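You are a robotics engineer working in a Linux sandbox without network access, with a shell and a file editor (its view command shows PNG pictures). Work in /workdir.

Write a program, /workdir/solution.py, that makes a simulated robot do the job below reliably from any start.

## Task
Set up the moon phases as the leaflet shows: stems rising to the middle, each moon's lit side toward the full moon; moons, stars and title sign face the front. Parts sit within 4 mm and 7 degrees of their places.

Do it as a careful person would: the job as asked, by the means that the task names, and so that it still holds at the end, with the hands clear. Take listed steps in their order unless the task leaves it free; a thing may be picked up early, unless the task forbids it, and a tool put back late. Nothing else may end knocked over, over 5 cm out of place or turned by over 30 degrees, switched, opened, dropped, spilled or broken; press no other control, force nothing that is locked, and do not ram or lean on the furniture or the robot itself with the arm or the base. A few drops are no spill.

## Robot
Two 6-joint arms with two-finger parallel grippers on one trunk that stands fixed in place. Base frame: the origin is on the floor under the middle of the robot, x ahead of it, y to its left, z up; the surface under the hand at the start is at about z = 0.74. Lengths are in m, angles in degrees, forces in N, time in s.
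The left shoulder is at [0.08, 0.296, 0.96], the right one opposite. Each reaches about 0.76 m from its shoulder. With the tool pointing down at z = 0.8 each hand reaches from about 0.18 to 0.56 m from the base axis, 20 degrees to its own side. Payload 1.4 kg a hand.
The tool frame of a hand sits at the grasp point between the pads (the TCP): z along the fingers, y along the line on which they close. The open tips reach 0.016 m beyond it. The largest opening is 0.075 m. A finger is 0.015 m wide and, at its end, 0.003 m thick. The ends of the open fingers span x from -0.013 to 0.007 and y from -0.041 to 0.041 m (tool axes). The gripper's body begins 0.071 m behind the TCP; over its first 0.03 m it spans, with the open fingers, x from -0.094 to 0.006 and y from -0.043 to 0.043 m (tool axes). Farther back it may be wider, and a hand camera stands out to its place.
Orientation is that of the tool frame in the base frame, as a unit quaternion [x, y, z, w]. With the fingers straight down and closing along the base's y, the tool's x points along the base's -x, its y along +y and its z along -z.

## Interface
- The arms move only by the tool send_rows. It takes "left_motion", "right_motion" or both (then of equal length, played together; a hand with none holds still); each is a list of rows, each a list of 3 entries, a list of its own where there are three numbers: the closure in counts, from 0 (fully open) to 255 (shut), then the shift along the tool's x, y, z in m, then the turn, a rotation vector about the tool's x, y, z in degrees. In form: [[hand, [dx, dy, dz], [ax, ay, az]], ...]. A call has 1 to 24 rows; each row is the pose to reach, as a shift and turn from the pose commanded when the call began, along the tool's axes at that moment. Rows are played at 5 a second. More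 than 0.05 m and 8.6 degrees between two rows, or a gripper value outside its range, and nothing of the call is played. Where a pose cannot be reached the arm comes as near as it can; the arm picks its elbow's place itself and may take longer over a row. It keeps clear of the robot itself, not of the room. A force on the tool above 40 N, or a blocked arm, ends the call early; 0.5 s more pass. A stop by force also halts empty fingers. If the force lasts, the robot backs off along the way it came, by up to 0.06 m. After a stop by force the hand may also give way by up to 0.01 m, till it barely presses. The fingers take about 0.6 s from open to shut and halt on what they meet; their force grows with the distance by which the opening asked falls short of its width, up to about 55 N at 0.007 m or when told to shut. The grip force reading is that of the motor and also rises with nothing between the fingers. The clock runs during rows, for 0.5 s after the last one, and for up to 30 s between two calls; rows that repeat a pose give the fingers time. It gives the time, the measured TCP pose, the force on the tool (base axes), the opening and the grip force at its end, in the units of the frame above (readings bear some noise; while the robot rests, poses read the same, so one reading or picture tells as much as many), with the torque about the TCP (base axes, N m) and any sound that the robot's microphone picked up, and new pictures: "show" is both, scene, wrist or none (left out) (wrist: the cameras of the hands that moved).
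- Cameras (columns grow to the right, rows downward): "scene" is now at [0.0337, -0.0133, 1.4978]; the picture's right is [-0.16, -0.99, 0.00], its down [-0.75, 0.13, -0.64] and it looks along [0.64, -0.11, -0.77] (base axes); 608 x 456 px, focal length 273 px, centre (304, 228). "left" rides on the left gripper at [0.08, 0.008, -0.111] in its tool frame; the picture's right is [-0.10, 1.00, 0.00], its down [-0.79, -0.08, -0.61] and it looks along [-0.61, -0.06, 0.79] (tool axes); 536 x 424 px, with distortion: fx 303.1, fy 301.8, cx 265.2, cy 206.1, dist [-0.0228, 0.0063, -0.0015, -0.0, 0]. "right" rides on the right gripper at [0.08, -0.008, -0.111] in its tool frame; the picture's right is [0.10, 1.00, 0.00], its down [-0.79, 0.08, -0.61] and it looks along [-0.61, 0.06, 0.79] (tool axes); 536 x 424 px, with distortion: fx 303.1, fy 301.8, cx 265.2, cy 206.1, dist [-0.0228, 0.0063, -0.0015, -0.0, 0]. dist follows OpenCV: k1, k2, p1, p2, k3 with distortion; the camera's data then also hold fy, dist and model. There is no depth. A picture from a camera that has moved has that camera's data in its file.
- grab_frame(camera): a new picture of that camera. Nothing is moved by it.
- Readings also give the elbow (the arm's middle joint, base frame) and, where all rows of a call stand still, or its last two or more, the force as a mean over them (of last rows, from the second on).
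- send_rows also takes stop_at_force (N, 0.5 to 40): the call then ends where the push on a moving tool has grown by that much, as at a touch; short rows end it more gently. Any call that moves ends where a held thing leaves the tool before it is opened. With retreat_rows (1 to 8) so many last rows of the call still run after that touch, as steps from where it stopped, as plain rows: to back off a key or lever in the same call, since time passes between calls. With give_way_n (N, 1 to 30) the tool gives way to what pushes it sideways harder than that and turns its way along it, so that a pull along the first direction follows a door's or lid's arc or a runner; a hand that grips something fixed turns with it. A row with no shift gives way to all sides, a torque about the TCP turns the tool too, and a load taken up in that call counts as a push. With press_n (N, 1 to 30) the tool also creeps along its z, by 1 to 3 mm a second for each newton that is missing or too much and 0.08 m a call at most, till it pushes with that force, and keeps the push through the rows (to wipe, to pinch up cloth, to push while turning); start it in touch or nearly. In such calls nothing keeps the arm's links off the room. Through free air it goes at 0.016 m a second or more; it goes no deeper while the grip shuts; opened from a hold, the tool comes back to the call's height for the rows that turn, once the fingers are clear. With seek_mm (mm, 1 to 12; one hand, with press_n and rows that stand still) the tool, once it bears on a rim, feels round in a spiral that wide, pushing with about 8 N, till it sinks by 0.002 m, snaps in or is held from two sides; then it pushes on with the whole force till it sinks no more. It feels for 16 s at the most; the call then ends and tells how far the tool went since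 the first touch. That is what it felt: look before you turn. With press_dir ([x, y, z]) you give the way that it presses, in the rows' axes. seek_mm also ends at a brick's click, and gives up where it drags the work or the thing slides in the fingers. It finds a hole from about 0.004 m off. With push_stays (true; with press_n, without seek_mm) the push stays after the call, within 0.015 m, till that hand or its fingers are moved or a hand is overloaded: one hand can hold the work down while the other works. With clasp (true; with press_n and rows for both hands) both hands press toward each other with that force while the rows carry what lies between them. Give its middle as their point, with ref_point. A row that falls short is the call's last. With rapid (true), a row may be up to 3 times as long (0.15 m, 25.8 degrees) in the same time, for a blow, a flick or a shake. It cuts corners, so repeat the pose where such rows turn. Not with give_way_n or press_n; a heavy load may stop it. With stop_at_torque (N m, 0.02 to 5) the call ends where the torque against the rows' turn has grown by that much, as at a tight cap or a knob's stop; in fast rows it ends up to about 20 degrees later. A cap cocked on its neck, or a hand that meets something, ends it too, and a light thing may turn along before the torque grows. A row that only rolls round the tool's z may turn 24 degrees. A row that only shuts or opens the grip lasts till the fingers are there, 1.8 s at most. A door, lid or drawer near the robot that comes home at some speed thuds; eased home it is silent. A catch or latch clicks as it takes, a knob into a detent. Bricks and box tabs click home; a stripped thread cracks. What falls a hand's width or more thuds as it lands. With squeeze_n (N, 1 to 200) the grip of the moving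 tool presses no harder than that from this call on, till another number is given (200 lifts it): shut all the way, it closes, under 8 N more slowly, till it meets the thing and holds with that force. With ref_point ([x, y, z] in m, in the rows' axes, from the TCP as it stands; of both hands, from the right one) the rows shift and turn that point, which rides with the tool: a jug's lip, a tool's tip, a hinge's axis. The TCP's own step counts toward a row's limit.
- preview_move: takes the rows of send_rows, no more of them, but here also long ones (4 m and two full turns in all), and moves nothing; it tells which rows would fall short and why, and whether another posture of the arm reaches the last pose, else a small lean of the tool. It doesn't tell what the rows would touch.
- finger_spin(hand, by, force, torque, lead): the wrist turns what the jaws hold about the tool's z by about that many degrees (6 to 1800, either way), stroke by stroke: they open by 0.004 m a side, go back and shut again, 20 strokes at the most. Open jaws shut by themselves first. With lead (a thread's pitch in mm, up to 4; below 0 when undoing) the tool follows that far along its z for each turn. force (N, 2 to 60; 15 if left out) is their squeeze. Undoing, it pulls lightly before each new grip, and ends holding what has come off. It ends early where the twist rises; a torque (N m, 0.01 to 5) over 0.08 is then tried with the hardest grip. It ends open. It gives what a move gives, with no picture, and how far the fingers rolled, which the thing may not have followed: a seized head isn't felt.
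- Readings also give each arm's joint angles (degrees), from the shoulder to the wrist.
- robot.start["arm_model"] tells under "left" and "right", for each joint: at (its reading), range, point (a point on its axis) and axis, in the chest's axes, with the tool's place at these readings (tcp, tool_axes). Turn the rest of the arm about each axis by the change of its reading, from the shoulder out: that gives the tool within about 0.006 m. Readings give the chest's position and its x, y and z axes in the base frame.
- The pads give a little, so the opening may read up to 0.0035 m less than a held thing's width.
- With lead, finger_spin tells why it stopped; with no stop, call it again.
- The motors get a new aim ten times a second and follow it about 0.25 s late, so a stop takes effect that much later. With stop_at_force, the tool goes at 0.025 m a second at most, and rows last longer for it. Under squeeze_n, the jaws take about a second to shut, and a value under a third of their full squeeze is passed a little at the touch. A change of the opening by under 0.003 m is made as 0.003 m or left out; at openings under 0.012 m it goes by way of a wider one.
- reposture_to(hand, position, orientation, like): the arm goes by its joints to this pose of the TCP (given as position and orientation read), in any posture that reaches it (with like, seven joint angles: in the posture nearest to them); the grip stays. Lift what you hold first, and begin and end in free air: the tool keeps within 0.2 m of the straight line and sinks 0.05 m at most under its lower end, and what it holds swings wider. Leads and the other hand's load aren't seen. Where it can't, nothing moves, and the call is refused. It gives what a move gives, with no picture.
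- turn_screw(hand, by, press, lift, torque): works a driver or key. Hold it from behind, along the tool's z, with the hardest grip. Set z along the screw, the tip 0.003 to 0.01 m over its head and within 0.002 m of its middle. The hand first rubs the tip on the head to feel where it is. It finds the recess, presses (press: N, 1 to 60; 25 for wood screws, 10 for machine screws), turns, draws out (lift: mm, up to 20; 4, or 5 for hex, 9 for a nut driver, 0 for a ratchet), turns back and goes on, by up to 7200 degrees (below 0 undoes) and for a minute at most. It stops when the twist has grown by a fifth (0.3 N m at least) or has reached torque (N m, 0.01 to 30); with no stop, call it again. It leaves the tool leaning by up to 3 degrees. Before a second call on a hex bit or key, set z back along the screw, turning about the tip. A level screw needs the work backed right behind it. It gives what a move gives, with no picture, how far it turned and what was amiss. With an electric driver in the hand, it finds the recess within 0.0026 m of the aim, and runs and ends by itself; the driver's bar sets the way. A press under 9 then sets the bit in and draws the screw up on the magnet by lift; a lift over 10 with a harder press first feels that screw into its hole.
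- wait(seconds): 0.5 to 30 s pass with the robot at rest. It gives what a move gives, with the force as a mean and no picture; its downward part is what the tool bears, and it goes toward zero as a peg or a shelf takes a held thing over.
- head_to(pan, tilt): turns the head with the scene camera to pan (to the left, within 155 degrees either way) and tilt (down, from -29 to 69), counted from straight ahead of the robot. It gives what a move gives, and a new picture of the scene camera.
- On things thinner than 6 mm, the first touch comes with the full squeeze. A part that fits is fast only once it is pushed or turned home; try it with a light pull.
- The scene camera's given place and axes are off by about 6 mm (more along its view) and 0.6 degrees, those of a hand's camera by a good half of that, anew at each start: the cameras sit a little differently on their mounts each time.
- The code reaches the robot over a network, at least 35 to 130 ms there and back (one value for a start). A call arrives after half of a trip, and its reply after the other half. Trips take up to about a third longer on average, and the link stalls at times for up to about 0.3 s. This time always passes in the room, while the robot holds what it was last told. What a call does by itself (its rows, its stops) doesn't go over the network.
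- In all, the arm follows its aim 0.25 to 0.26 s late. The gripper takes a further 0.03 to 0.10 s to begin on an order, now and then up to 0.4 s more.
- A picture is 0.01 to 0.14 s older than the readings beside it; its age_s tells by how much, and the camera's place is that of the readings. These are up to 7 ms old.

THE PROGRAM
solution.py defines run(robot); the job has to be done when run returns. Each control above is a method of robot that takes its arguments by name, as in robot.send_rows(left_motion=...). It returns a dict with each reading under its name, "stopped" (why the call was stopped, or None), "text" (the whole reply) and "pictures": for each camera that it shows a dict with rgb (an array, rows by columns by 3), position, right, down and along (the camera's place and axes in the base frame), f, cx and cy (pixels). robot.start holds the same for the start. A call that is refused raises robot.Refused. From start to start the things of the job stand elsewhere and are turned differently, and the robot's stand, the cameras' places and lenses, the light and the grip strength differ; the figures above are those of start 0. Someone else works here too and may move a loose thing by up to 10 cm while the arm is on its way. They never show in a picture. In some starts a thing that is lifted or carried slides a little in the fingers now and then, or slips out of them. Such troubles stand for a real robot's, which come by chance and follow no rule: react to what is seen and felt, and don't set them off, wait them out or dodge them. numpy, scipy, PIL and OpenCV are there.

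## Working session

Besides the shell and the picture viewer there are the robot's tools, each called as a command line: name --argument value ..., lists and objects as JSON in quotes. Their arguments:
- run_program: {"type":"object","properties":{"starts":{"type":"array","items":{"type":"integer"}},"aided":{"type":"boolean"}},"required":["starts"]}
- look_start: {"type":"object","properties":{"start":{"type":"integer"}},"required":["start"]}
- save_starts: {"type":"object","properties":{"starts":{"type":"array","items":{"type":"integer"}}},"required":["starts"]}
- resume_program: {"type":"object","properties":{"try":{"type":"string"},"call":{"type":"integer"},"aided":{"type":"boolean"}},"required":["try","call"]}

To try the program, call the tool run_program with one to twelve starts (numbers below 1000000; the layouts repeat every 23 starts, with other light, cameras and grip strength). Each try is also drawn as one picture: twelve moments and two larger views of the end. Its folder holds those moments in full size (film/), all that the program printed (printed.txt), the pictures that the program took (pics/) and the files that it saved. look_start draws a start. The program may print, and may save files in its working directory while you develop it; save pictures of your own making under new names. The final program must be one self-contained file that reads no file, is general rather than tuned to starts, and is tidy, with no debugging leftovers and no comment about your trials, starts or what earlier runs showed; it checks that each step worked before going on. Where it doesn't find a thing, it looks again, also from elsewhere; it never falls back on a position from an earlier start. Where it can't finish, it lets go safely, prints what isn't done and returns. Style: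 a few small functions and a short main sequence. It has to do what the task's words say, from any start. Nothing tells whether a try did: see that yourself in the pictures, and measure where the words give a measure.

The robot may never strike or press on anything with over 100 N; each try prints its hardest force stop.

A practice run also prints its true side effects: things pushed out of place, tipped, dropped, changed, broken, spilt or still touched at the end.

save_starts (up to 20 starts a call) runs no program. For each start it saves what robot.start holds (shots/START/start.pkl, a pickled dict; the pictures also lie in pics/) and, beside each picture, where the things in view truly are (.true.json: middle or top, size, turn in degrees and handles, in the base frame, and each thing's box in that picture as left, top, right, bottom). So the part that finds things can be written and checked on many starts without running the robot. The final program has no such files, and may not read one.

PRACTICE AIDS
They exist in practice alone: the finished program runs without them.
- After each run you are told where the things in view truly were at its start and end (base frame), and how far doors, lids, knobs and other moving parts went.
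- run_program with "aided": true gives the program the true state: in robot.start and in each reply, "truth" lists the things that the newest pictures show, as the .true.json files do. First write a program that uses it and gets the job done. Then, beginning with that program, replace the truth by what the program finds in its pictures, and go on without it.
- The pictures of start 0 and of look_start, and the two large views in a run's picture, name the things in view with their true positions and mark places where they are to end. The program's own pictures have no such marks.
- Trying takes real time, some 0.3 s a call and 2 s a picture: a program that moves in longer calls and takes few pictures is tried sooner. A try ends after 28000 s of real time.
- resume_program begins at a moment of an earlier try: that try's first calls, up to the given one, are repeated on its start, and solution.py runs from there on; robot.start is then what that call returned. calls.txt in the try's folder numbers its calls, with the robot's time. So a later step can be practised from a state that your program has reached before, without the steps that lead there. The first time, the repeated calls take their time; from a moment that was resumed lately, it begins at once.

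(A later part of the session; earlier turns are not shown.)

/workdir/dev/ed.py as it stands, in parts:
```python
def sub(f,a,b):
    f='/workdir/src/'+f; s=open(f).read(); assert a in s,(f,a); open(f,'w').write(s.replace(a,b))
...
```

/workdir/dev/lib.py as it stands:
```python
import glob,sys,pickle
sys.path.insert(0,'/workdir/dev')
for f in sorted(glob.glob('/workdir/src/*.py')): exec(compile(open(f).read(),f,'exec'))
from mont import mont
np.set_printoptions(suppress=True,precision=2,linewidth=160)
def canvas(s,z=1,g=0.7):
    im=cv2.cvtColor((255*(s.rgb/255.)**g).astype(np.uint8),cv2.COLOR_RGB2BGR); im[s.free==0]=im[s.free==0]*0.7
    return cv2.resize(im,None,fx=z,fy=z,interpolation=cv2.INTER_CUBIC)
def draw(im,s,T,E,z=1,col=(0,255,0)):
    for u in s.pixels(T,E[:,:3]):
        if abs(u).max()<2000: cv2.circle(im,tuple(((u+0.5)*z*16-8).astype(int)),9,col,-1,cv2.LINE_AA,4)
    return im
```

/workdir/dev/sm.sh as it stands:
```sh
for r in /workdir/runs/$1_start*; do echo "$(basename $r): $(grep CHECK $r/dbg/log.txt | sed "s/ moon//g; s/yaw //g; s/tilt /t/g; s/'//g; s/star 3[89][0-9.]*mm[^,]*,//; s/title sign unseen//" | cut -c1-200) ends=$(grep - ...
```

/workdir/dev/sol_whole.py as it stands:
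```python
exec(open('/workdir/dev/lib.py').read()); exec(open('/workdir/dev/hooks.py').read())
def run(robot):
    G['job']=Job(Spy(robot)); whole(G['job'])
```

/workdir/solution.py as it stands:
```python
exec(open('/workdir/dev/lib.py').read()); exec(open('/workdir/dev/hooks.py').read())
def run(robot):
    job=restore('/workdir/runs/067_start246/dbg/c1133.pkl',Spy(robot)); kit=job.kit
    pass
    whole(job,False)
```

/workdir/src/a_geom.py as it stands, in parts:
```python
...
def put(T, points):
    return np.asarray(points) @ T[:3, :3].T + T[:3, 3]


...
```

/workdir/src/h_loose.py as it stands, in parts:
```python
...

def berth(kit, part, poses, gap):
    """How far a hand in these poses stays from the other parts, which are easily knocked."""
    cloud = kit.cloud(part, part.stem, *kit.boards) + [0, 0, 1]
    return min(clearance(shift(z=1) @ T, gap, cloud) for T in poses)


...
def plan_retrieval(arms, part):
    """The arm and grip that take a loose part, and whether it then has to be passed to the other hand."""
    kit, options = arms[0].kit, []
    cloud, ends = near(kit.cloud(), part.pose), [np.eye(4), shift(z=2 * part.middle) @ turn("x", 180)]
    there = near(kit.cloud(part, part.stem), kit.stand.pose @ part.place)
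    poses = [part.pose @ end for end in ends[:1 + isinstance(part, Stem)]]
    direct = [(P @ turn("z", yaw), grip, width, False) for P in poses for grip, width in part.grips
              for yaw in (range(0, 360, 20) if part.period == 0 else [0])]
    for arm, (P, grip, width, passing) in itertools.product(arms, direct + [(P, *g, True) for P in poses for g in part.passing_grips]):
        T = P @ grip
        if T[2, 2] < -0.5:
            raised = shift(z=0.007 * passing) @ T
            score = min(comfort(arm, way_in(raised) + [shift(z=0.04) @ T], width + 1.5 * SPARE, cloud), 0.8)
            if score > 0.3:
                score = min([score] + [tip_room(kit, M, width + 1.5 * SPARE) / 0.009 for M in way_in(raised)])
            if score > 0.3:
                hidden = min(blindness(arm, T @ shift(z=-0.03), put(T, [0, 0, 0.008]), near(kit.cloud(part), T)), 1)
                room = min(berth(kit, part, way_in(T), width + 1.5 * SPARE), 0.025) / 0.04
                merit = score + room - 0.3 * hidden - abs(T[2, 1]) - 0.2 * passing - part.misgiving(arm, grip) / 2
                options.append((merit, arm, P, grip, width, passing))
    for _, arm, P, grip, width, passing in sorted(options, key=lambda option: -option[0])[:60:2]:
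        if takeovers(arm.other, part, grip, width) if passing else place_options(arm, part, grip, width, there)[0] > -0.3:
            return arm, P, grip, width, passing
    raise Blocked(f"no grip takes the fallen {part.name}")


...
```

```bash
cd /workdir; cat dev/ed.py; python - <<'E'
exec(open('dev/ed.py').read())
sub('h_loose.py','''    for arm, (P, grip, width, passing) in itertools.product(arms, direct + [(P, *g, True) for P in poses for g in part.passing_grips]):
        T = P @ grip
        if T[2, 2] < -0.5:
''','''    for arm, (P, grip, width, passing) in itertools.product(arms, direct + [(P, *g, True) for P in poses for g in part.passing_grips]):
        T = P @ grip
        if T[2, 2] < -0.5 and not straddles_block(kit, T, width):
''')
sub('h_loose.py','''def berth(kit, part, poses, gap):''','''def straddles_block(kit, T, width):
    """Whether fingers that shut on a part this wide might take the slotted block under it instead."""
    return width > 0.02 and (abs(put(inv(kit.block.pose) @ T, [0, 0, 0.016])[:2]) < [0.068, 0.024]).all()


def berth(kit, part, poses, gap):''')
E
cat dev/hooks.py | head -120; grep -n "SPARE" src/a_geom.py
```

```text
def sub(f,a,b):
    f='/workdir/src/'+f; s=open(f).read(); assert a in s,(f,a); open(f,'w').write(s.replace(a,b))
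def cut(f,a,b,new):
    f='/workdir/src/'+f; s=open(f).read(); i=s.index(a); j=s.index(b,i) if b else len(s); open(f,'w').write(s[:i]+new+s[j:])
import os,time,copy
os.makedirs('dbg',exist_ok=True)
G=dict(calls=0,n=0,im=None,shot=None,job=None)
def _log(self,tag,v):
    v=np.array(v); print(f'  [{G["n"]}]',self.name[0],tag,np.round(np.r_[v[:3]*1000,np.degrees(v[3:])],1))
Arm.log=_log
def _gs(self): return {k:v for k,v in self.__dict__.items() if k!='robot' and (k!='first_sight' or G.get('full'))}
Thing.__getstate__=lambda s:{k:v for k,v in s.__dict__.items() if 'grips' not in k and k not in('tried','failed')}
Arm.__getstate__=_gs; Job.__getstate__=_gs
def dump(name):
    import types
    mod=types.ModuleType('moonlib'); sys.modules['moonlib']=mod
    for c in (Arm,Job,Kit,Board,Thing,Stem,Star,Moon,Sign,Shot): c.__module__='moonlib'; setattr(mod,c.__name__,c)
    G['full']=name and not name[0].isdigit()
    if name: pickle.dump(G['job'],open(f'dbg/{name}.pkl','wb'))
_picture=Arm.look
def picture(self):
    s=_picture(self); G['n']+=1; G['job'].last=(self.name,G['calls'],{k:v for k,v in s.__dict__.items() if k not in('rgb','free','likely')}); dump(f'{G["n"]:03d}')
    while len(G['ims'])>2: _write(G['ims'].pop(0))
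    G['ims'].append(dict(n=G['n'],rgb=s.rgb,im=canvas(s,2)[:640].copy(),txt=[f'{G["n"]}{self.name[0]} call {G["calls"]}'],last=None)); return s
Arm.look=picture
COL=[(0,255,0),(0,0,255),(255,0,255),(255,255,0),(0,255,255)]
def _write(e):
    _commit(e); im=cv2.rotate(e['im'],cv2.ROTATE_180)
    for k,t in enumerate(e['txt']): cv2.putText(im,t,(3+(k>0)*170+70*k,22),0,0.7,COL[(k-1)%5],2)
    cv2.imwrite(f'dbg/{e["n"]:03d}.jpg',im,[1,88])
def _commit(e):
    if e['last']:
        key,s,T,E,q=e['last']; draw(e['im'],s,T,E,2,COL[(len(e['txt'])-1)%5]); e['txt'].append('%.2f'%q); e['last']=None
def flush():
    while G['ims']: _write(G['ims'].pop(0))
G['ims']=[]
_fit=fit
def fit(views,model,T,spread,*a,**k):
    r=_fit(views,model,T,spread,*a,**k)
    for s in views:
        for e in G['ims']:
            if e['rgb'] is s.rgb:
                if e['last'] and e['last'][0] is not model: _commit(e)
                if e['last'] is None or r[1]>e['last'][4]:
                    E=model(s.eye(r[0])); ok=sample(s.free,s.pixels(r[0],E[:,:3])[:,None])[:,0]>0
                    e['last']=(model,copy.copy(s),r[0],E[ok],r[1])
    return r
_locate=Arm.locate
def locate(self,board,*a,**k):
    p=self.pose
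    try: return _locate(self,board,*a,**k)
    finally:
        d=between(p,self.pose); print(f'  [{G["n"]}]',self.name[0],board.name,'q %.2f'%self.quality,np.round(np.r_[(self.pose-p)[:3,3]*1000,np.degrees(d[3:])],1))
Arm.locate=locate
class Spy:
    def __init__(s,r): s.r=r; s.start=r.start; s.Refused=r.Refused; G['calls']=0; G['truth']={}
    def __getattr__(s,n):
        def f(**k):
            o=getattr(s.r,n)(**k); G['calls']+=1; G['o']=o
            if n=='grab_frame' and o.get('truth'): G['truth'][k['camera']+'0']=G['truth'].get(k['camera'],[]); G['truth'][k['camera']]=o['truth']
            if n=='send_rows':
                t=[l for l in o['text'].split('\n') if not l.startswith(('clock','left_','right_','chest','head pan')) and 'joints allow' not in l and not l.startswith('stops so far')]
                if t: print('TEXT',G['calls'],' | '.join(t)[:400])
            return o
        return f
def restore(path,robot=None):
    dump(None); job=pickle.load(open(path,'rb')); old=job.kit; kit=job.kit=Kit()
    job.robot=robot
    A,B=old.boards+old.parts,kit.boards+kit.parts
    for a,b in zip(A,B): b.local=a.local; b.on=B[A.index(a.on)] if a.on in A else a.on; b.passing=getattr(a,'passing',False); b.last_seen=getattr(a,'last_seen',None); b.seats=[(B[A.index(x)],l) for x,l in getattr(a,'seats',[])]
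    kit.leaflet.__dict__.update(old.leaflet.__dict__)
    for a in job.arms: a.robot=robot; a.kit=kit; a.__dict__.setdefault('usual',a.error.copy()); a.__dict__.setdefault('last_fix',np.zeros(3))
    job.arms[0].other,job.arms[1].other=job.arms[::-1]
    for a in job.arms if robot and 'left_position' in robot.start else []:
        r=a.read; a.note(robot.start)
        if norm((r-a.read)[:3,3])>0.004: a.aim=a.read@inv(r)@a.aim; print('SETBACK resync',a.name)
    G['job']=job; return job
import builtins
SUM=[]; LOG=open('dbg/log.txt','w')
def print(*a,**k):
    builtins.print(*a,**k,file=LOG,flush=True)
    t=' '.join(map(str,a))
    if t.startswith(('SETBACK','LOST','CHECK')): SUM.append(f'[{G["n"]}/{G["calls"]}] '+t[:110])
def check(job):
    seen=[]
    for a in job.arms: seen+=job.robot.grab_frame(camera=a.name).get('truth',[])
    if not seen: return
    a=job.arms[1]; job.arms[0].park(); spot=put(job.kit.stand.pose,[0.1,-0.02,0.02])
    look_from(a,spot,yaw_of(job.kit.stand.pose)+90,0,0.19); seen+=job.robot.grab_frame(camera=a.name).get('truth',[])
    seen+=job.robot.grab_frame(camera='scene').get('truth',[])
    st=[t for t in seen if t['name']=='slate stand'][0]; S=upright(*st['centre'][:2],TABLE,st['yaw']); out=[]
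    for p in job.kit.parts:
        mid={Stem:lambda:p.length/2,Moon:lambda:0.0295,Star:lambda:0.028,Sign:lambda:0.014}[type(p)]()
        key={Stem:'stem',Moon:p.name,Star:'star',Sign:'sign'}[type(p)]; want=put(S@p.place,[0,0,mid])
        c=[t for t in seen if key in t['name'] and 'rack' not in t['name']]
        if not c: out.append(p.name+' unseen'); continue
        t=min(c,key=lambda t:norm(t['centre']-want)); d=norm(t['centre']-want)*1000
        y=wrap(t['yaw']-st['yaw'],360 if p is job.kit.sign else 180) if p.period else 0
        if d>2.5 or abs(y)>3 or t['tilt']>2: out.append(f'{p.name} {d:.1f}mm yaw {y:.0f} tilt {t["tilt"]}')
    print('CHECK',out or 'all fine')
def finish():
    flush(); dump('end'); builtins.print('\n'.join(SUM[-12:]))
_set_part=Job.set_part
def set_part(self,p):
    dump(f'c{G["calls"]}')
    if G.get('only') is not None and self.kit.parts.index(p) not in G['only']: raise StopIteration
    print('PART',G['calls'],self.kit.parts.index(p),p.name); return _set_part(self,p)
Job.set_part=set_part
def whole(job,fresh=True):
    try:
        if fresh: job.prepare()
        job.build()
        for aside in (0,25,-25,0):
            job.persist(job.inspect,aside)
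            if not job.undone(): break
            job.build()
        check(job)
        job.withdraw()
        if job.undone(): print('LOST undone',job.undone())
    except Setback as e: print('LOST',e)
    except StopIteration: pass
    finally: finish()
G['drop']={}
_play=Arm.play
23:SPARE = 0.008
```

```bash
cd /workdir; cp dev/sol_whole.py solution.py
```

```text
(no output)
```

run_program --starts '[230,233,235,239,241,244]' --aided true

```text
start 230: the program ran to its end; ended at 1379 s after 1034 calls; force stops 0; side effects: none; picture: runs/073_start230/film.png
truly, at the start (base frame, m): slate stand middle [0.512, -0.053, 0.753], turned -82.0 degrees; shortest stem middle [0.482, -0.375, 0.769], turned 75.0 degrees; crescent moon middle [0.483, 0.269, 0.783], turned -63.0 degrees; short stem middle [0.559, -0.339, 0.78], turned 75.0 degrees; half moon middle [0.555, 0.391, 0.783], turned -2.0 degrees; tall stem middle [0.594, -0.462, 0.791], turned 75.0 degrees; gibbous moon middle [0.398, 0.304, 0.783], turned -63.0 degrees; tallest stem middle [0.608, -0.409, 0.802], turned 75.0 degrees; full moon middle [0.504, 0.358, 0.783], turned -63.0 degrees; tall stem middle [0.531, -0.445, 0.791], turned 75.0 degrees; gibbous moon middle [0.541, 0.287, 0.783], turned 117.0 degrees; short stem middle [0.622, -0.356, 0.78], turned 75.0 degrees; half moon middle [0.434, 0.232, 0.783], turned 117.0 degrees; shortest stem middle [0.497, -0.322, 0.769], turned 75.0 degrees; crescent moon middle [0.447, 0.34, 0.783], turned -63.0 degrees; star pin middle [0.468, -0.428, 0.772], turned -105.0 degrees
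truly, at the end (base frame, m): slate stand middle [0.41, -0.07, 0.753], turned -97.0 degrees; shortest stem middle [0.401, -0.22, 0.773], turned 122.0 degrees; crescent moon middle [0.439, 0.075, 0.815], turned -96.0 degrees; short stem middle [0.407, -0.171, 0.784], turned 101.0 degrees; half moon middle [0.432, 0.025, 0.837], turned -96.0 degrees; gibbous moon middle [0.427, -0.022, 0.858], turned -96.0 degrees; tallest stem middle [0.42, -0.072, 0.806], turned 123.0 degrees; full moon middle [0.42, -0.072, 0.88], turned -97.0 degrees; tall stem middle [0.414, -0.121, 0.795], turned 103.0 degrees; gibbous moon middle [0.414, -0.121, 0.858], turned 83.0 degrees; half moon middle [0.408, -0.169, 0.837], turned 83.0 degrees; shortest stem middle [0.439, 0.077, 0.773], turned 132.0 degrees; crescent moon middle [0.401, -0.218, 0.815], turned 82.0 degrees; star pin middle [0.395, -0.265, 0.776], turned -96.0 degrees; star pin middle [0.445, 0.122, 0.776], turned 83.0 degrees; title sign middle [0.39, -0.067, 0.772], turned -97.0 degrees
[323/1032] CHECK ['half moon 1.5mm yaw 0 tilt 4', 'half moon 3.0mm yaw 1 tilt 4', 'crescent moon 2.2mm yaw -1 tilt 4', 'c

start 233: the program ran to its end; ended at 1357 s after 1005 calls; force stops 0; side effects: none; picture: runs/073_start233/film.png
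truly, at the start (base frame, m): slate stand middle [0.558, -0.003, 0.753], turned -78.0 degrees; shortest stem middle [0.542, -0.321, 0.769], turned 61.0 degrees; crescent moon middle [0.391, 0.325, 0.783], turned -113.0 degrees; short stem middle [0.626, -0.305, 0.78], turned 61.0 degrees; half moon middle [0.523, 0.328, 0.783], turned 67.0 degrees; tall stem middle [0.628, -0.433, 0.791], turned 61.0 degrees; gibbous moon middle [0.363, 0.413, 0.783], turned -113.0 degrees; tallest stem middle [0.656, -0.385, 0.802], turned 61.0 degrees; full moon middle [0.474, 0.365, 0.783], turned -113.0 degrees; tall stem middle [0.572, -0.401, 0.791], turned 61.0 degrees; gibbous moon middle [0.442, 0.292, 0.783], turned 67.0 degrees; short stem middle [0.683, -0.337, 0.78], turned 61.0 degrees; half moon middle [0.332, 0.339, 0.783], turned 67.0 degrees; shortest stem middle [0.569, -0.273, 0.769], turned 61.0 degrees; crescent moon middle [0.422, 0.398, 0.783], turned -113.0 degrees; star pin middle [0.515, -0.369, 0.772], turned -119.0 degrees
truly, at the end (base frame, m): slate stand middle [0.313, 0.015, 0.753], turned -90.0 degrees; crescent moon middle [0.323, -0.133, 0.815], turned 90.0 degrees; half moon middle [0.323, -0.083, 0.837], turned 89.0 degrees; gibbous moon middle [0.323, 0.065, 0.858], turned -90.0 degrees; tallest stem middle [0.323, 0.015, 0.806], turned 121.0 degrees; full moon middle [0.323, 0.015, 0.88], turned -90.0 degrees; gibbous moon middle [0.323, -0.035, 0.858], turned 90.0 degrees; half moon middle [0.323, 0.114, 0.837], turned -89.0 degrees; crescent moon middle [0.324, 0.163, 0.815], turned -89.0 degrees; star pin middle [0.323, -0.18, 0.776], turned -92.0 degrees; star pin middle [0.324, 0.21, 0.776], turned 90.0 degrees; title sign middle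 [0.293, 0.015, 0.772], turned -90.0 degrees; moon rack middle [0.431, 0.345, 0.752], turned -113.0 degrees; slotted block middle [0.405, -0.149, 0.747], turned -59.0 degrees
[305/1003] CHECK ['half moon 2.0mm yaw -1 tilt 3', 'half moon 1.0mm yaw 1 tilt 3', 'crescent moon 2.0mm yaw 0 tilt 4', 'c

start 235: the program ran to its end; ended at 1383 s after 1013 calls; force stops 0; side effects: none; picture: runs/073_start235/film.png
truly, at the start (base frame, m): slate stand middle [0.398, 0.085, 0.753], turned -17.0 degrees; shortest stem middle [0.466, -0.343, 0.769], turned 65.0 degrees; crescent moon middle [0.4, 0.262, 0.783], turned -94.0 degrees; short stem middle [0.548, -0.321, 0.78], turned 65.0 degrees; half moon middle [0.524, 0.308, 0.783], turned 86.0 degrees; tall stem middle [0.561, -0.448, 0.791], turned 65.0 degrees; gibbous moon middle [0.346, 0.337, 0.783], turned -94.0 degrees; tallest stem middle [0.584, -0.398, 0.802], turned 65.0 degrees; full moon middle [0.466, 0.327, 0.783], turned -94.0 degrees; tall stem middle [0.502, -0.421, 0.791], turned 65.0 degrees; gibbous moon middle [0.459, 0.248, 0.783], turned 86.0 degrees; short stem middle [0.607, -0.348, 0.78], turned 65.0 degrees; half moon middle [0.34, 0.257, 0.783], turned 86.0 degrees; crescent moon middle [0.407, 0.342, 0.783], turned -94.0 degrees; star pin middle [0.443, -0.393, 0.772], turned -115.0 degrees; star pin middle [0.525, -0.371, 0.772], turned -115.0 degrees
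truly, at the end (base frame, m): slate stand middle [0.396, -0.017, 0.753], turned -72.0 degrees; shortest stem middle [0.452, -0.156, 0.773], turned 84.0 degrees; crescent moon middle [0.36, 0.127, 0.815], turned -71.0 degrees; short stem middle [0.436, -0.109, 0.784], turned 98.0 degrees; half moon middle [0.376, 0.079, 0.837], turned -71.0 degrees; gibbous moon middle [0.39, 0.033, 0.858], turned -72.0 degrees; tallest stem middle [0.406, -0.014, 0.806], turned 119.0 degrees; full moon middle [0.406, -0.014, 0.88], turned -73.0 degrees; gibbous moon middle [0.421, -0.062, 0.858], turned 108.0 degrees; half moon middle [0.436, -0.107, 0.837], turned 107.0 degrees; crescent moon middle [0.451, -0.155, 0.815], turned 109.0 degrees; star pin middle [0.466, -0.2, 0.776], turned 108.0 degrees; star pin middle [0.346, 0.172, 0.776], turned 108.0 degrees; title sign middle [0.377, -0.024, 0.772], turned -72.0 degrees; moon rack middle [0.432, 0.294, 0.752], turned -94.0 degrees; stem rack middle [0.524, -0.372, 0.749], turned -114.0 degrees
[307/1011] CHECK ['half moon 2.1mm yaw -1 tilt 4', 'half moon 2.6mm yaw 1 tilt 3', 'crescent moon 1.8mm yaw 1 tilt 4', 'c

start 239: the program ran to its end; ended at 1742 s after 1249 calls; force stops 0; side effects: none; picture: runs/073_start239/film.png
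truly, at the start (base frame, m): slate stand middle [0.338, 0.187, 0.753], turned -76.0 degrees; shortest stem middle [0.409, -0.365, 0.769], turned 118.0 degrees; crescent moon middle [0.551, 0.273, 0.783], turned 176.0 degrees; short stem middle [0.44, -0.286, 0.78], turned 118.0 degrees; half moon middle [0.655, 0.345, 0.783], turned 91.0 degrees; tall stem middle [0.549, -0.351, 0.791], turned 118.0 degrees; gibbous moon middle [0.475, 0.358, 0.783], turned -89.0 degrees; tallest stem middle [0.523, -0.303, 0.802], turned 118.0 degrees; full moon middle [0.595, 0.359, 0.783], turned -89.0 degrees; tall stem middle [0.492, -0.382, 0.791], turned 118.0 degrees; gibbous moon middle [0.606, 0.288, 0.783], turned 124.0 degrees; half moon middle [0.476, 0.278, 0.783], turned 91.0 degrees; shortest stem middle [0.383, -0.317, 0.769], turned 118.0 degrees; crescent moon middle [0.54, 0.351, 0.783], turned 108.0 degrees; star pin middle [0.435, -0.413, 0.772], turned -62.0 degrees; star pin middle [0.466, -0.334, 0.772], turned -62.0 degrees
truly, at the end (base frame, m): slate stand middle [0.352, -0.002, 0.753], turned -89.0 degrees; crescent moon middle [0.359, 0.146, 0.815], turned -89.0 degrees; half moon middle [0.359, 0.096, 0.837], turned -89.0 degrees; gibbous moon middle [0.361, 0.048, 0.858], turned -88.0 degrees; tallest stem middle [0.362, -0.002, 0.806], turned 162.0 degrees; full moon middle [0.362, -0.002, 0.88], turned -89.0 degrees; gibbous moon middle [0.363, -0.052, 0.858], turned 91.0 degrees; half moon middle [0.364, -0.101, 0.837], turned 90.0 degrees; crescent moon middle [0.365, -0.151, 0.815], turned 92.0 degrees; star pin middle [0.367, -0.197, 0.776], turned 90.0 degrees; star pin middle [0.358, 0.193, 0.776], turned 91.0 degrees; title sign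 middle [0.332, -0.003, 0.772], turned -89.0 degrees; lounge door latch bolt middle [0.243, -0.624, 1.034], slid to -0.0 (shut 0.0, open 0.012); stem rack middle [0.455, -0.358, 0.749], turned -61.0 degrees; moon rack middle [0.564, 0.323, 0.752], turned -89.0 degrees
truly, parts that move: lounge door latch bolt slides from 0 (shut) to 12 (open) mm: -0 at the start, -0 to -0 on the way, -0 at the end
[277/903] SETBACK something is in the right hand's way
[282/936] SETBACK something is in the right hand's way
[287/970] SETBACK something is in the right hand's way
[292/1004] SETBACK something is in the right hand's way
[349/1247] CHECK ['half moon 0.8mm yaw -1 tilt 3', 'half moon 2.5mm yaw 0 tilt 4', 'crescent moon 0.9mm yaw 1 tilt 3', 'c

start 241: the program ran to its end; ended at 1437 s after 1023 calls; force stops 0; side effects: none; picture: runs/073_start241/film.png
truly, at the start (base frame, m): slate stand middle [0.481, -0.078, 0.753], turned -85.0 degrees; shortest stem middle [0.392, -0.425, 0.769], turned 92.0 degrees; crescent moon middle [0.488, 0.221, 0.783], turned -76.0 degrees; short stem middle [0.455, -0.368, 0.78], turned 92.0 degrees; half moon middle [0.591, 0.304, 0.783], turned 104.0 degrees; tall stem middle [0.524, -0.476, 0.791], turned 92.0 degrees; gibbous moon middle [0.413, 0.274, 0.783], turned -76.0 degrees; tallest stem middle [0.522, -0.421, 0.802], turned 92.0 degrees; full moon middle [0.529, 0.304, 0.783], turned -76.0 degrees; tall stem middle [0.459, -0.478, 0.791], turned 92.0 degrees; gibbous moon middle [0.549, 0.226, 0.783], turned 104.0 degrees; short stem middle [0.52, -0.366, 0.78], turned 92.0 degrees; half moon middle [0.432, 0.197, 0.783], turned 104.0 degrees; shortest stem middle [0.39, -0.37, 0.769], turned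 92.0 degrees; crescent moon middle [0.468, 0.299, 0.783], turned -76.0 degrees; star pin middle [0.394, -0.48, 0.772], turned -88.0 degrees
truly, at the end (base frame, m): slate stand middle [0.429, -0.011, 0.753], turned -71.0 degrees; shortest stem middle [0.487, -0.149, 0.773], turned 139.0 degrees; crescent moon middle [0.486, -0.148, 0.815], turned 108.0 degrees; short stem middle [0.47, -0.102, 0.784], turned 120.0 degrees; half moon middle [0.406, 0.085, 0.837], turned -72.0 degrees; gibbous moon middle [0.422, 0.04, 0.858], turned -70.0 degrees; tallest stem middle [0.438, -0.008, 0.806], turned 149.0 degrees; full moon middle [0.438, -0.008, 0.88], turned -71.0 degrees; gibbous moon middle [0.454, -0.055, 0.858], turned 109.0 degrees; half moon middle [0.469, -0.101, 0.837], turned 109.0 degrees; shortest stem middle [0.39, 0.134, 0.773], turned 140.0 degrees; crescent moon middle [0.39, 0.133, 0.815], turned -69.0 degrees; star pin middle [0.501, -0.192, 0.776], turned -73.0 degrees; star pin middle [0.375, 0.177, 0.776], turned -71.0 degrees; title sign middle [0.409, -0.018, 0.772], turned -71.0 degrees; stem rack middle [0.459, -0.423, 0.749], turned -88.0 degrees
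[312/1021] CHECK ['half moon 2.4mm yaw 0 tilt 4', 'half moon 1.8mm yaw -1 tilt 3', 'crescent moon 2.0mm yaw -1 tilt 4', '

start 244: the program ran to its end; ended at 4154 s after 2514 calls; force stops 1, the hardest at 40 N; side effects: none; picture: runs/073_start244/film.png
truly, at the start (base frame, m): slate stand middle [0.512, 0.049, 0.753], turned -76.0 degrees; shortest stem middle [0.338, -0.289, 0.769], turned 97.0 degrees; crescent moon middle [0.467, 0.341, 0.783], turned 70.0 degrees; short stem middle [0.396, -0.227, 0.78], turned 97.0 degrees; half moon middle [0.559, 0.458, 0.783], turned 114.0 degrees; tall stem middle [0.473, -0.329, 0.791], turned 97.0 degrees; gibbous moon middle [0.388, 0.4, 0.783], turned -66.0 degrees; tallest stem middle [0.467, -0.274, 0.802], turned 97.0 degrees; full moon middle [0.498, 0.448, 0.783], turned -66.0 degrees; tall stem middle [0.409, -0.336, 0.791], turned 97.0 degrees; gibbous moon middle [0.534, 0.39, 0.783], turned 149.0 degrees; short stem middle [0.461, -0.22, 0.78], turned 97.0 degrees; half moon middle [0.402, 0.334, 0.783], turned 138.0 degrees; shortest stem middle [0.332, -0.235, 0.769], turned 97.0 degrees; crescent moon middle [0.439, 0.433, 0.783], turned -66.0 degrees; star pin middle [0.344, -0.344, 0.772], turned -83.0 degrees
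truly, at the end (base frame, m): slate stand middle [0.449, 0.042, 0.753], turned -75.0 degrees; shortest stem middle [0.497, -0.101, 0.773], turned 131.0 degrees; crescent moon middle [0.496, -0.1, 0.815], turned 105.0 degrees; short stem middle [0.484, -0.052, 0.784], turned 151.0 degrees; half moon middle [0.484, -0.051, 0.837], turned 105.0 degrees; tall stem middle [0.446, 0.092, 0.795], turned 146.0 degrees; gibbous moon middle [0.446, 0.092, 0.858], turned -76.0 degrees; tallest stem middle [0.459, 0.044, 0.806], turned 120.0 degrees; full moon middle [0.459, 0.044, 0.88], turned -75.0 degrees; tall stem middle [0.471, -0.004, 0.795], turned 114.0 degrees; gibbous moon middle [0.47, -0.003, 0.859], turned 105.0 degrees; half moon middle [0.434, 0.139, 0.837], turned -75.0 degrees; crescent moon middle [0.421, 0.188, 0.815], turned -75.0 degrees; star pin middle [0.508, -0.145, 0.776], turned 104.0 degrees; star pin middle [0.41, 0.233, 0.776], turned -72.0 degrees; title sign middle [0.429, 0.036, 0.772], turned 105.0 degrees
truly, parts that move: lounge door latch bolt slides from 0 (shut) to 12 (open) mm: -0 at the start, -0 to -0 on the way, -0 at the end
[484/1746] SETBACK the title sign is not where it was
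[506/1825] SETBACK the title sign is not where it was
[528/1893] SETBACK the title sign is not where it was
[550/1960] SETBACK left arm: the title sign has slipped out
[576/2042] SETBACK the title sign is not where it was
[586/2078] SETBACK the title sign is not where it was
[598/2114] SETBACK no grip takes the fallen title sign
[616/2174] SETBACK left arm: stopped in row 1 (left hand): the force on the tool passed its limit at 40 N (the readings a
[638/2244] SETBACK the title sign is not where it was
[660/2307] SETBACK the title sign is not where it was
[682/2379] SETBACK the title sign is not where it was
[716/2512] CHECK ['gibbous moon 1.7mm yaw 0 tilt 4', 'half moon 1.1mm yaw 0 tilt 3', 'half moon 2.5mm yaw 0 tilt 4', 'cre
```

```bash
cd /workdir; bash dev/sm.sh 073; grep -n "SETBACK\|^PART\|retrieve\|found\|drag \|hand over\|restate" runs/073_start244/dbg/log.txt | cut -c1-170 | tail -90
```

```text
073_start230: CHECK [half 1.5mm 0 t4, half 3.0mm 1 t4, crescent 2.2mm -1 t4, crescent 2.8mm 1 t4,  ] ends=1 parts=17 minq= q 0.57
073_start233: CHECK [half 2.0mm -1 t3, half 1.0mm 1 t3, crescent 2.0mm 0 t4, crescent 2.2mm 1 t4] ends=1 parts=17 minq= q 0.51
073_start235: CHECK [half 2.1mm -1 t4, half 2.6mm 1 t3, crescent 1.8mm 1 t4, crescent 1.9mm 1 t4, ] ends=1 parts=17 minq= q 0.57
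073_start239: CHECK [half 0.8mm -1 t3, half 2.5mm 0 t4, crescent 0.9mm 1 t3, crescent 2.2mm 0 t3] ends=1 parts=23 minq= q 0.43
073_start241: CHECK [half 2.4mm 0 t4, half 1.8mm -1 t3, crescent 2.0mm -1 t4, crescent 1.1mm 2 t3,  ] ends=1 parts=17 minq= q 0.54
073_start244: CHECK [gibbous 1.7mm 0 t4, half 1.1mm 0 t3, half 2.5mm 0 t4, crescent 1.5mm 0 t3, crescent 1.9mm 0 t3,  ] ends=1 parts=46 minq= q 0.19
1095:   found title sign 0.6093056895714117 [260.8  140.72 749.06] 159.45608596412256 spot [255. 140. 752.]
1098:   found title sign 0.6187229814200566 [249.9  134.38 751.23] 92.13236529362133 spot [260.72 135.78 760.  ]
1101:   found title sign 0.6601840889771394 [262.92 128.73 749.7 ] 90.1014577734358 spot [285.   87.5 752. ]
1104:   found title sign 0.6420478215293278 [248.68 144.29 750.11] 92.68963530226883 spot [225.  192.5 752. ]
1107:retrieve title sign right True [-40.  14.  14.] [-0.02 -0.   -1.  ]
1115:SETBACK right arm: the title sign has slipped out
1116:PART 1601 16 title sign
1121:   found title sign 0.6558820365679146 [252.   144.56 749.29] 89.17407340957004 spot [257.5 135.  752. ]
1125:   found title sign 0.5586452021555561 [252.79 143.68 752.19] 87.9549220708015 spot [266.61 135.79 760.  ]
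1129:   found title sign 0.6861417118608327 [251.28 149.29 745.47] 91.41420277136743 spot [227.5 187.5 752. ]
1133:retrieve title sign left True [-42.43  13.79  14.  ] [ 0.17 -0.   -0.98]
1140:hand over [ 0.34 -0.06  1.  ] 0 [19.48  0.   32.98] 0.004 4.999999999999992
1145:SETBACK the title sign is not where it was
1146:PART 1688 16 title sign
1147:hand over [ 0.34 -0.06  1.  ] 0 [19.48  0.   32.98] 0.004 4.999999999999992
1152:SETBACK the title sign is not where it was
1153:PART 1724 16 title sign
1154:hand over [ 0.34 -0.06  1.  ] 0 [19.48  0.   32.98] 0.004 4.999999999999992
1159:SETBACK the title sign is not where it was
1160:PART 1768 16 title sign
1165:   found title sign 0.6304857539034437 [258.72 118.17 751.83] 84.41603469218175 spot [262.5 127.5 752. ]
1168:   found title sign 0.5679373162879797 [261.21 130.44 748.46] 87.26838181843809 spot [264.02 122.98 760.  ]
1171:   found title sign 0.6559800216832112 [265.51 114.21 752.87] 130.320394537719 spot [287.5  72.5 752. ]
1174:   found title sign 0.559584445911995 [259.74 138.   746.55] 92.25417839521639 spot [232.5 180.  752. ]
1177:drag title sign left [264.17 114.44 780.6 ] [ 12.94 -48.3    0.  ] [-0.  0. -1.]
1183:SETBACK the title sign is not where it was
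1184:PART 1832 16 title sign
1189:   found title sign 0.6367903961532417 [271.21 103.24 751.95] 90.92109305578707 spot [277.5  87.5 752. ]
1192:   found title sign 0.527894137736938 [286.38  86.63 751.  ] 85.43360539579713 spot [274.52  77.31 760.  ]
1195:   found title sign 0.6391392411856816 [287.11  99.88 753.4 ] 95.15419403557637 spot [247.5 140.  752. ]
1198:   found title sign 0.5014206677630508 [286.19  86.64 749.14] 78.68637671809452 spot [307.5  35.  752. ]
1201:retrieve title sign right True [-44.79  13.16  14.  ] [-0.28 -0.09 -0.95]
1207:SETBACK the title sign is not where it was
1208:PART 1901 16 title sign
1213:   found title sign 0.6217201539839821 [271.16  85.98 753.56] 87.41301226876287 spot [267.5  87.5 752. ]
1217:   found title sign 0.5875721454620362 [259.41  94.23 738.  ] 98.47231890380363 spot [289.46  97.23 760.  ]
1221:   found title sign 0.6204670944790548 [270.81  80.2  739.2 ] 90.60350307686988 spot [250. 145. 752.]
1225:   found title sign 0.5991135787963867 [286.85  85.49 747.34] 89.29285599277725 spot [292.5  32.5 752. ]
1229:retrieve title sign left True [-35.21  13.16  14.  ] [-0.41 -0.05 -0.91]
1236:hand over [ 0.34 -0.06  1.06] 0 [19.48  0.   32.98] 0.004 4.999999999999992
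1238:SETBACK left arm: the title sign has slipped out
1268:PART 1985 16 title sign
1273:   found title sign 0.6110076402687443 [313.29  58.8  763.52] 113.62883909706512 spot [335.  75. 752.]
1276:   found title sign 0.553570028576375 [321.5   64.39 755.83] 74.95405079115524 spot [342.06  43.98 760.  ]
1279:   found title sign 0.5192661119543988 [322.32  65.14 751.81] 102.10696809934372 spot [300.  25. 752.]
1282:   found title sign 0.5213588745363297 [327.42  57.91 737.61] 91.1501505195934 spot [380. 115. 752.]
1285:drag title sign left [317.73  51.72 767.09] [-50.   0.   0.] [-0.  0. -1.]
1291:SETBACK the title sign is not where it was
1292:PART 2049 16 title sign
1297:   found title sign 0.6854512532162271 [300.32  55.37 763.98] 71.2510820724043 spot [310.  50. 752.]
1300:retrieve title sign left True [-42.43  13.79  14.  ] [ 0.16 -0.32 -0.93]
1306:SETBACK the title sign is not where it was
1307:PART 2086 16 title sign
1312:   found title sign 0.677289974917272 [309.35  63.17 757.24] 102.55655374163103 spot [297.5  42.5 752. ]
1315:   found title sign 0.5619821568709776 [296.37  57.2  754.44] 107.7894044989355 spot [306.    50.05 760.  ]
1318:   found title sign 0.6825270652770996 [306.19  62.64 745.27] 148.68240539361832 spot [327.5  95.  752. ]
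1321:SETBACK no grip takes the fallen title sign
1351:PART 2137 16 title sign
1356:   found title sign 0.5501196956432043 [306.64  64.08 741.53] 79.036539455194 spot [297.5  42.5 752. ]
1359:   found title sign 0.714975685071034 [297.62  56.03 746.26] 64.55639648700908 spot [303.57  66.27 760.  ]
1362:retrieve title sign left True [42.43 13.79 14.  ] [ 0.19 -0.43 -0.88]
1368:SETBACK left arm: stopped in row 1 (left hand): the force on the tool passed its limit at 40 N (the readings are from after the stop); the commanded pose is now the 
1369:PART 2182 16 title sign
1374:   found title sign 0.5757208312584075 [313.02  27.17 735.39] 105.31999935732024 spot [312.5  37.5 752. ]
1377:   found title sign 0.5885787283539012 [312.16  46.09 759.91] 105.80457439373424 spot [296.62  57.06 760.  ]
1380:   found title sign 0.586536748217082 [324.37  44.19 738.47] 107.80515850557359 spot [352.5  82.5 752. ]
1382:   restate left [-1.92 -0.77 -0.33  0.28 -2.01 -1.74]
1384:   found title sign 0.6183237828514129 [309.41  32.07 756.13] 87.18311050041014 spot [282.5 -15.  752. ]
1387:retrieve title sign left True [35.21 13.16 14.  ] [-0.37 -0.05 -0.93]
1393:SETBACK the title sign is not where it was
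1394:PART 2251 16 title sign
1399:   found title sign 0.4811717085541931 [321.57  44.09 749.52] 139.59418267403964 spot [310.   17.5 752. ]
1402:   found title sign 0.5851389891023089 [310.72  40.34 736.39] 71.84212871658283 spot [313.53  39.35 760.  ]
1405:   found title sign 0.5024044819949205 [321.73  41.69 751.51] 139.00080508029467 spot [347.5  65.  752. ]
1408:   found title sign 0.5271797864729107 [408.32  34.97 738.77] 91.23164474043939 spot [402.5  10.  752. ]
1411:retrieve title sign left True [40. 14. 14.] [ 0.02  0.31 -0.95]
1417:SETBACK the title sign is not where it was
1418:PART 2319 16 title sign
1423:   found title sign 0.577086435237401 [325.8   46.08 736.51] 160.9302847954928 spot [320.   52.5 752. ]
1426:   found title sign 0.5662839827998992 [311.97  43.88 763.91] 117.20025713143185 spot [307.44  43.25 760.  ]
1429:   found title sign 0.5731147938635838 [319.39  39.9  745.77] 131.88209200272166 spot [290.  -0. 752.]
1432:   found title sign 0.6076239557549505 [406.18  35.46 744.48] 87.1614998387125 spot [400.  10. 752.]
1435:drag title sign left [397.43  35.97 774.93] [-86.6 -50.    0. ] [-0.    0.26 -0.97]
1441:SETBACK the title sign is not where it was
1442:PART 2387 16 title sign
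1447:   found title sign 0.5289894384840514 [320.13  46.16 741.17] 65.17569254438358 spot [320.   47.5 752. ]
1450:   found title sign 0.6498664546058994 [316.52  25.13 755.06] 85.2591104505267 spot [332.29  -2.53 760.  ]
1453:   found title sign 0.6886116407840188 [378.76  11.82 739.08] 89.86454835175209 spot [380.  -17.5 752. ]
1456:retrieve title sign right True [-37.57  13.79  14.  ] [-0.13 -0.   -0.99]
1463:hand over [0.39 0.06 1.  ] 0 [19.48  0.   32.98] 0.004 4.999999999999992
```

```bash
cd /workdir; grep -n "SETBACK\|^PART\|restate" runs/073_start239/dbg/log.txt | tail -22; grep -c restate runs/073*/dbg/log.txt
```

```text
262:PART 291 5 50 mm stem
303:PART 333 6 50 mm stem
352:PART 380 7 full moon
392:PART 421 8 gibbous moon
452:PART 490 9 gibbous moon
491:PART 529 10 half moon
557:PART 608 11 half moon
612:PART 668 12 crescent moon
675:PART 743 13 crescent moon
727:PART 799 14 star
788:PART 871 15 star
810:SETBACK something is in the right hand's way
812:PART 918 15 star
827:SETBACK something is in the right hand's way
828:PART 952 15 star
843:SETBACK something is in the right hand's way
844:PART 985 15 star
859:SETBACK something is in the right hand's way
860:PART 1026 15 star
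912:PART 1116 16 title sign
985:PART 1193 12 crescent moon
998:PART 1207 13 crescent moon
runs/073_start230/dbg/log.txt:0
runs/073_start233/dbg/log.txt:0
runs/073_start235/dbg/log.txt:0
runs/073_start239/dbg/log.txt:0
runs/073_start241/dbg/log.txt:0
runs/073_start244/dbg/log.txt:1
```

```bash
cd /workdir; n=$(grep -n "^PART.*16 title" runs/073_start244/dbg/log.txt | head -1 | cut -d: -f1); sed -n "$n,1116p" runs/073_start244/dbg/log.txt | grep -v "new spot\|flat " | cut -c1-150 | head -150
```

```text
PART 939 16 title sign
title sign left 0.004 tilt 0 [0.02 0.   0.03] 0 0.9110340637342631
  [289] l slotted block q 0.84 [-0.9 -2.5  1.8  0.6  2.7  0.4]
  [290] l slotted block q 0.78 [ 3.   2.7  3.1 -0.1 -0.6  0. ]
  [290] l grasp [-2.3 -1.1 30.8  1.   0.5 -0.3]
  [291] l slotted block q 0.82 [ 0.8  1.6 -0.5 -0.6 -0.8 -0. ]
  [291] l grasp [-3.2  1.1 -3.2  0.6  0.9  0.1]
  [292] l slotted block q 0.90 [ 0.5  0.5 -0.5  0.1 -0.2 -0.3]
  [292] l grasp [-0.7  0.5 -1.2 -0.3  0.4  0.4]
   opening 0.0031
  [293] l slotted block q 0.81 [ 1.  -0.9 -0.7 -0.5  0.1  0.5]
  [293] l in hand [-0.9  0.  -2.2  0.6  0.1 -0.3]
   place 0
TEXT 959 stopped in row 7 (left hand): the held thing left the tool; the commanded pose is now the measured one
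SETBACK left arm: the title sign has slipped out
PART 969 16 title sign
  [294] l stand q 0.77 [ 1.4  0.9 -0.9 -1.2  0.1  0.5]
   found title sign 0.7045551262279548 [395.74  18.5  750.88] 80.4928084005591 spot [392.5   2.5 752. ]
   at rest [395.39  18.71 751.8 ] 80.4928084005591
retrieve title sign right True [47.   12.12 14.  ] [ 0.6  -0.17 -0.79]
  [298] r stand q 0.65 [ 1.1 -2.  -1.9  0.2  0.   0.2]
  [301] r loose 0.60 3 [ 0.9 -0.5 -1.9 -1.5 -0.2  0.2]
  [302] r loose 0.86 [-0.3 -0.9 -0.6  0.   0.2 -0.1]
  [303] r loose 0.80 [-0.1 -0.8 -0.3  0.  -0.  -0.1]
   opening 0.0
SETBACK the title sign is not where it was
PART 1009 16 title sign
  [304] l stand q 0.76 [ 1.2  0.9 -1.2 -1.3  0.   0.6]
   found title sign 0.6984625493506049 [396.12  26.6  754.06] 100.69235200265416 spot [392.5   5.  752. ]
   at rest [396.83  26.24 752.23] 79.30764799734585
retrieve title sign right True [42.43 13.79 14.  ] [ 0.31 -0.19 -0.93]
  [308] r stand q 0.64 [ 2.9 -2.  -1.6  0.3 -0.1  0. ]
  [311] r loose 0.70 3 [ 0.9  0.7 -1.1 -2.5 -0.  -0.7]
SETBACK the title sign lies too close to others
PART 1037 16 title sign
  [312] l stand q 0.75 [ 1.1  0.3 -1.4 -1.2  0.1  0.5]
   found title sign 0.6884900846369999 [396.11  26.08 752.61] 100.62903353343374 spot [392.5   5.  752. ]
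   at rest [396.11  26.08 752.61] 79.37096646656626
retrieve title sign right True [42.43 13.79 14.  ] [ 0.31 -0.18 -0.93]
  [316] r stand q 0.67 [ 2.7 -2.2 -2.4  0.5 -0.  -0. ]
  [319] r loose 0.70 3 [ 2.5 -3.4 -1.7  0.1  0.1 -0.8]
  [320] r loose 0.95 [-0.1  0.2 -1.3 -0.  -0.   0. ]
  [321] r loose 0.88 [-0.1  0.3 -0.1 -0.1 -0.   0.1]
   opening 0.0
SETBACK the title sign is not where it was
PART 1078 16 title sign
  [322] l stand q 0.78 [ 1.5  1.  -1.  -1.1  0.   0.5]
   found title sign 0.7177873668104116 [387.82  31.67 754.5 ] 104.09507543808685 spot [382.5   5.  752. ]
   at rest [387.64  31.76 754.96] 75.90492456191313
retrieve title sign right True [47.   12.12 14.  ] [-0.61  0.24 -0.75]
  [326] r stand q 0.72 [ 2.9 -2.5 -4.3  0.5  0.1 -0.4]
  [329] r loose 0.56 3 [ 0.7 -2.3 -3.9 -0.6 -0.6  0.6]
  [330] r loose 0.56 [-0.3  0.3 -0.3 -0.  -0.1  0. ]
  [331] r loose 0.45 [-0.5  0.4 -0.2 -0.   0.1  0. ]
   opening 0.0
SETBACK the title sign is not where it was
PART 1116 16 title sign
  [332] l stand q 0.73 [ 1.   1.6  0.1 -0.8  0.9  0.4]
   found title sign 0.7978397770150626 [384.34  38.85 753.81] 72.50066910262586 spot [380.    7.5 752. ]
   at rest [382.61  40.71 758.12] 72.50066910262586
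retrieve title sign right True [47.   12.12 14.  ] [-0.59  0.3  -0.75]
  [336] r stand q 0.72 [ 2.5 -2.4 -4.3  0.6  0.  -0.2]
  [339] r loose 0.59 3 [ 1.9 -4.9 -6.5  0.5 -0.6 -0.3]
  [340] r loose 0.56 [-0.4  0.9 -0.2 -0.  -0.1  0.1]
  [341] r loose 0.50 [-0.3 -0.1  0.8  0.   0.1  0.1]
   opening 0.0
SETBACK the title sign is not where it was
PART 1156 16 title sign
  [342] l stand q 0.78 [ 1.6  2.2 -1.1 -1.1  0.   0.7]
   found title sign 0.5274239317210698 [328.53  53.07 746.3 ] 75.30602785856767 spot [335.  70. 752.]
  [346] l stand q 0.78 [-1.4 -0.6 -0.1 -0.1  0.3  0.2]
   found title sign 0.5856037020434417 [332.45  51.14 757.21] 105.03894741798625 spot [382.61  40.71 760.  ]
  [350] l stand q 0.72 [ 2.   0.4  0.1 -0.1 -0.  -0.3]
   found title sign 0.46938433636293875 [315.62  60.18 756.42] 150.63867165913746 spot [310.  15. 752.]
  [354] l stand q 0.79 [-2.2 -1.6 -1.2  0.1 -0.5  0.4]
   found title sign 0.5294636620415581 [334.22  49.81 753.39] 107.44033978029556 spot [380. 110. 752.]
   at rest [333.89  48.9  751.83] 105.03894741798625
retrieve title sign left True [-42.43  13.79  14.  ] [-0.2   0.26 -0.95]
  [358] l stand q 0.76 [ 1.2  2.8  0.7  0.4  0.2 -0.2]
  [361] l loose 0.47 3 [ -0.6 -14.2   4.6  -0.6   1.    0. ]
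  [362] l loose 0.40 [ 0.3  0.5  0.6 -0.1 -0.1  0. ]
  [363] l loose 0.48 [ 0.8  0.4  0.1 -0.1 -0.4 -0.1]
   opening 0.0328
SETBACK the title sign is not where it was
  [364] l stand q 0.79 [-0.7  0.5 -1.5 -0.9 -0.6  0.9]
  [365] l stand q 0.82 [-0.5 -1.4  0.5  0.3 -0.3  0.3]
  [366] r stand q 0.80 [ 3.4  1.3 -5.5  0.5  0.2 -0.2]
  [367] r stand q 0.80 [ 1.1  0.4  1.8  0.  -0.1 -0.3]
  [367] l final full moon [ 0.   0.8 -0.3  1.2  0.1  0.5]
       TRUE full moon [ 0.6 -0.  -0.7] tilt 0 vs 1.2 off 0.10824819752609964
  [367] l final gibbous moon [-0.1 -0.3  0.1 -2.4  2.6  0.2]
       TRUE gibbous moon [ 0.1 -0.4  0. ] tilt 4 vs 3.5 off 2.015354403773472
  [367] l final gibbous moon [-0.2  0.3 -0.1  1.4  0.7 -3.3]
       TRUE gibbous moon [ 0.8  0.5 -0.9] tilt 0 vs 1.6 off 0.6479509586988491
  [367] l final half moon [-0.3 -0.5 -0.3 -0.7  3.3  2.3]
       TRUE half moon [ 0.2 -0.3  0.3] tilt 3 vs 3.4 off 1.7851959783024343
  [367] l final half moon [-0.2  0.3 -0.   1.1  3.8 -2.1]
       TRUE half moon [0.7 0.9 0.1] tilt 4 vs 3.9 off 2.2289734185726817
  [367] l final crescent moon [-0.4 -0.3 -0.1 -1.   2.3  3. ]
       TRUE crescent moon [ 0.1 -1.1  0.2] tilt 3 vs 2.5 off 1.1790445232835496
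  [367] l final crescent moon [-0.6  0.3 -0.1  0.8  3.  -2.2]
       TRUE crescent moon [0.7 0.9 0.2] tilt 3 vs 3.1 off 1.4315154707096582
  [367] l final star [-0.1 -0.   0.3 -0.  -0.5  3.6]
       TRUE star [391.2  -1.4  -0.3] tilt 0 vs 0.5 off 0.4287821154809403
  [367] l final star [   0.1    0.     0.3   -0.7    0.4 -179.7]
       TRUE star [ 0.6 -1.3 -0.3] tilt 0 vs 0.5 off 0.3982762260704124
   lit full moon 0.0 0.0
   lit gibbous moon 31.371720679372785 -53.37783230902379
   lit gibbous moon 41.04981853293145 -46.051211381941144
   lit half moon 89.2010992011872 -97.54591861110679
   lit half moon 98.6492059240818 -102.81232877732269
   lit crescent moon 146.039796990656 74.81931221333762
   lit crescent moon 154.61735716391667 73.52453272657404
PART 1240 14 star
 twist star left 0.008 tilt 35 [-0.    0.    0.05] -3.591261397215746 -3.591261397215746 0.7226763762253159
  [368] l stand q 0.67 [ 1.9 -0.9  1.7 -0.2 -0.3 -0.7]
  [369] l stand q 0.72 [-0.3  0.6  0.  -0.1 -0.   0.3]
  [369] l grasp [ 0.3 -3.2 28.   1.2  0.3  0.8]
  [370] l stand q 0.69 [ 0.2  0.5  0.3 -0.3  0.1  0.1]
  [370] l grasp [-0.2  1.3  1.1  1.2 -0.   1.7]
  [371] l stand q 0.64 [ 0.1 -0.3  0.1  0.1  0.   0.1]
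  [371] l grasp [ 0.5 -0.1  0.4  0.5  0.2  1.2]
   opening 0.0078
  [372] l stand q 0.84 [-0.4 -0.5  0.1 -0.1  0.1  0. ]
  [372] l in hand [-0.9 -0.3 -0.1  1.1  1.2  1.2]
  [372] l swing 0.7 [-0.   0.3  0.4  0.4  0.8 -0.7]
  [373] l stand q 0.81 [ 0.9 -2.6 -1.6  0.6 -0.4 -0.1]
  [373] l stands [ 0.  -0.1  0.2 -0.   0.2 -0.6]
PART 1256 16 title sign
  [374] l stand q 0.82 [ 0.9  4.8  0.3 -0.4  0.  -0.2]
   found title sign 0.5509232853564267 [322.91  52.17 746.04] 157.78971412248106 spot [337.5  72.5 752. ]
  [378] l stand q 0.81 [-0.1  0.3 -0.6 -0.3 -0.1 -0.1]
   found title sign 0.49231439967689905 [315.74  58.64 760.93] 145.07483887921003 spot [333.89  48.9  760.  ]
  [382] l stand q 0.80 [-0.3 -0.2 -0.8 -0.2  0.1  0.1]
   found title sign 0.5921239997089295 [335.15  49.18 757.65] 105.43200774077899 spot [307.5  20.  752. ]
  [386] l stand q 0.80 [-0.7 -1.9  0.4  0.2 -0.2  0.3]
   found title sign 0.5048619772056978 [331.98  44.8  741.41] 76.3449063166926 spot [385. 110. 752.]
   at rest [335.79  48.91 756.31] 105.43200774077899
retrieve title sign right True [-33.    12.12  14.  ] [-0.49 -0.27 -0.83]
  [390] r stand q 0.85 [ 0.5 -2.2 -2.2  0.1  0.  -0.1]
  [393] r loose 0.48 3 [13.6  4.5 -3.  -1.3 -0.6 -0.4]
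  [394] r loose 0.41 [ 0.1  0.3  0.1 -0.1  0.  -0. ]
  [395] r loose 0.42 [ 0.5 -0.3 -0.4  0.   0.4 -0.1]
   opening 0.0312
  [395] r in hand [-4.9 -1.8 -6.8  0.  -0.1  0.2]
hand over [ 0.34 -0.06  1.  ] 0 [19.48  0.   32.98] 0.004 4.999999999999992
  [398] l loose 0.32 3 [ 1.5 -3.9  6.3 -2.6  2.3  0.1]
SETBACK the title sign is not where it was
PART 1342 16 title sign
hand over [ 0.34 -0.06  1.  ] 0 [19.48  0.   32.98] 0.004 4.999999999999992
```

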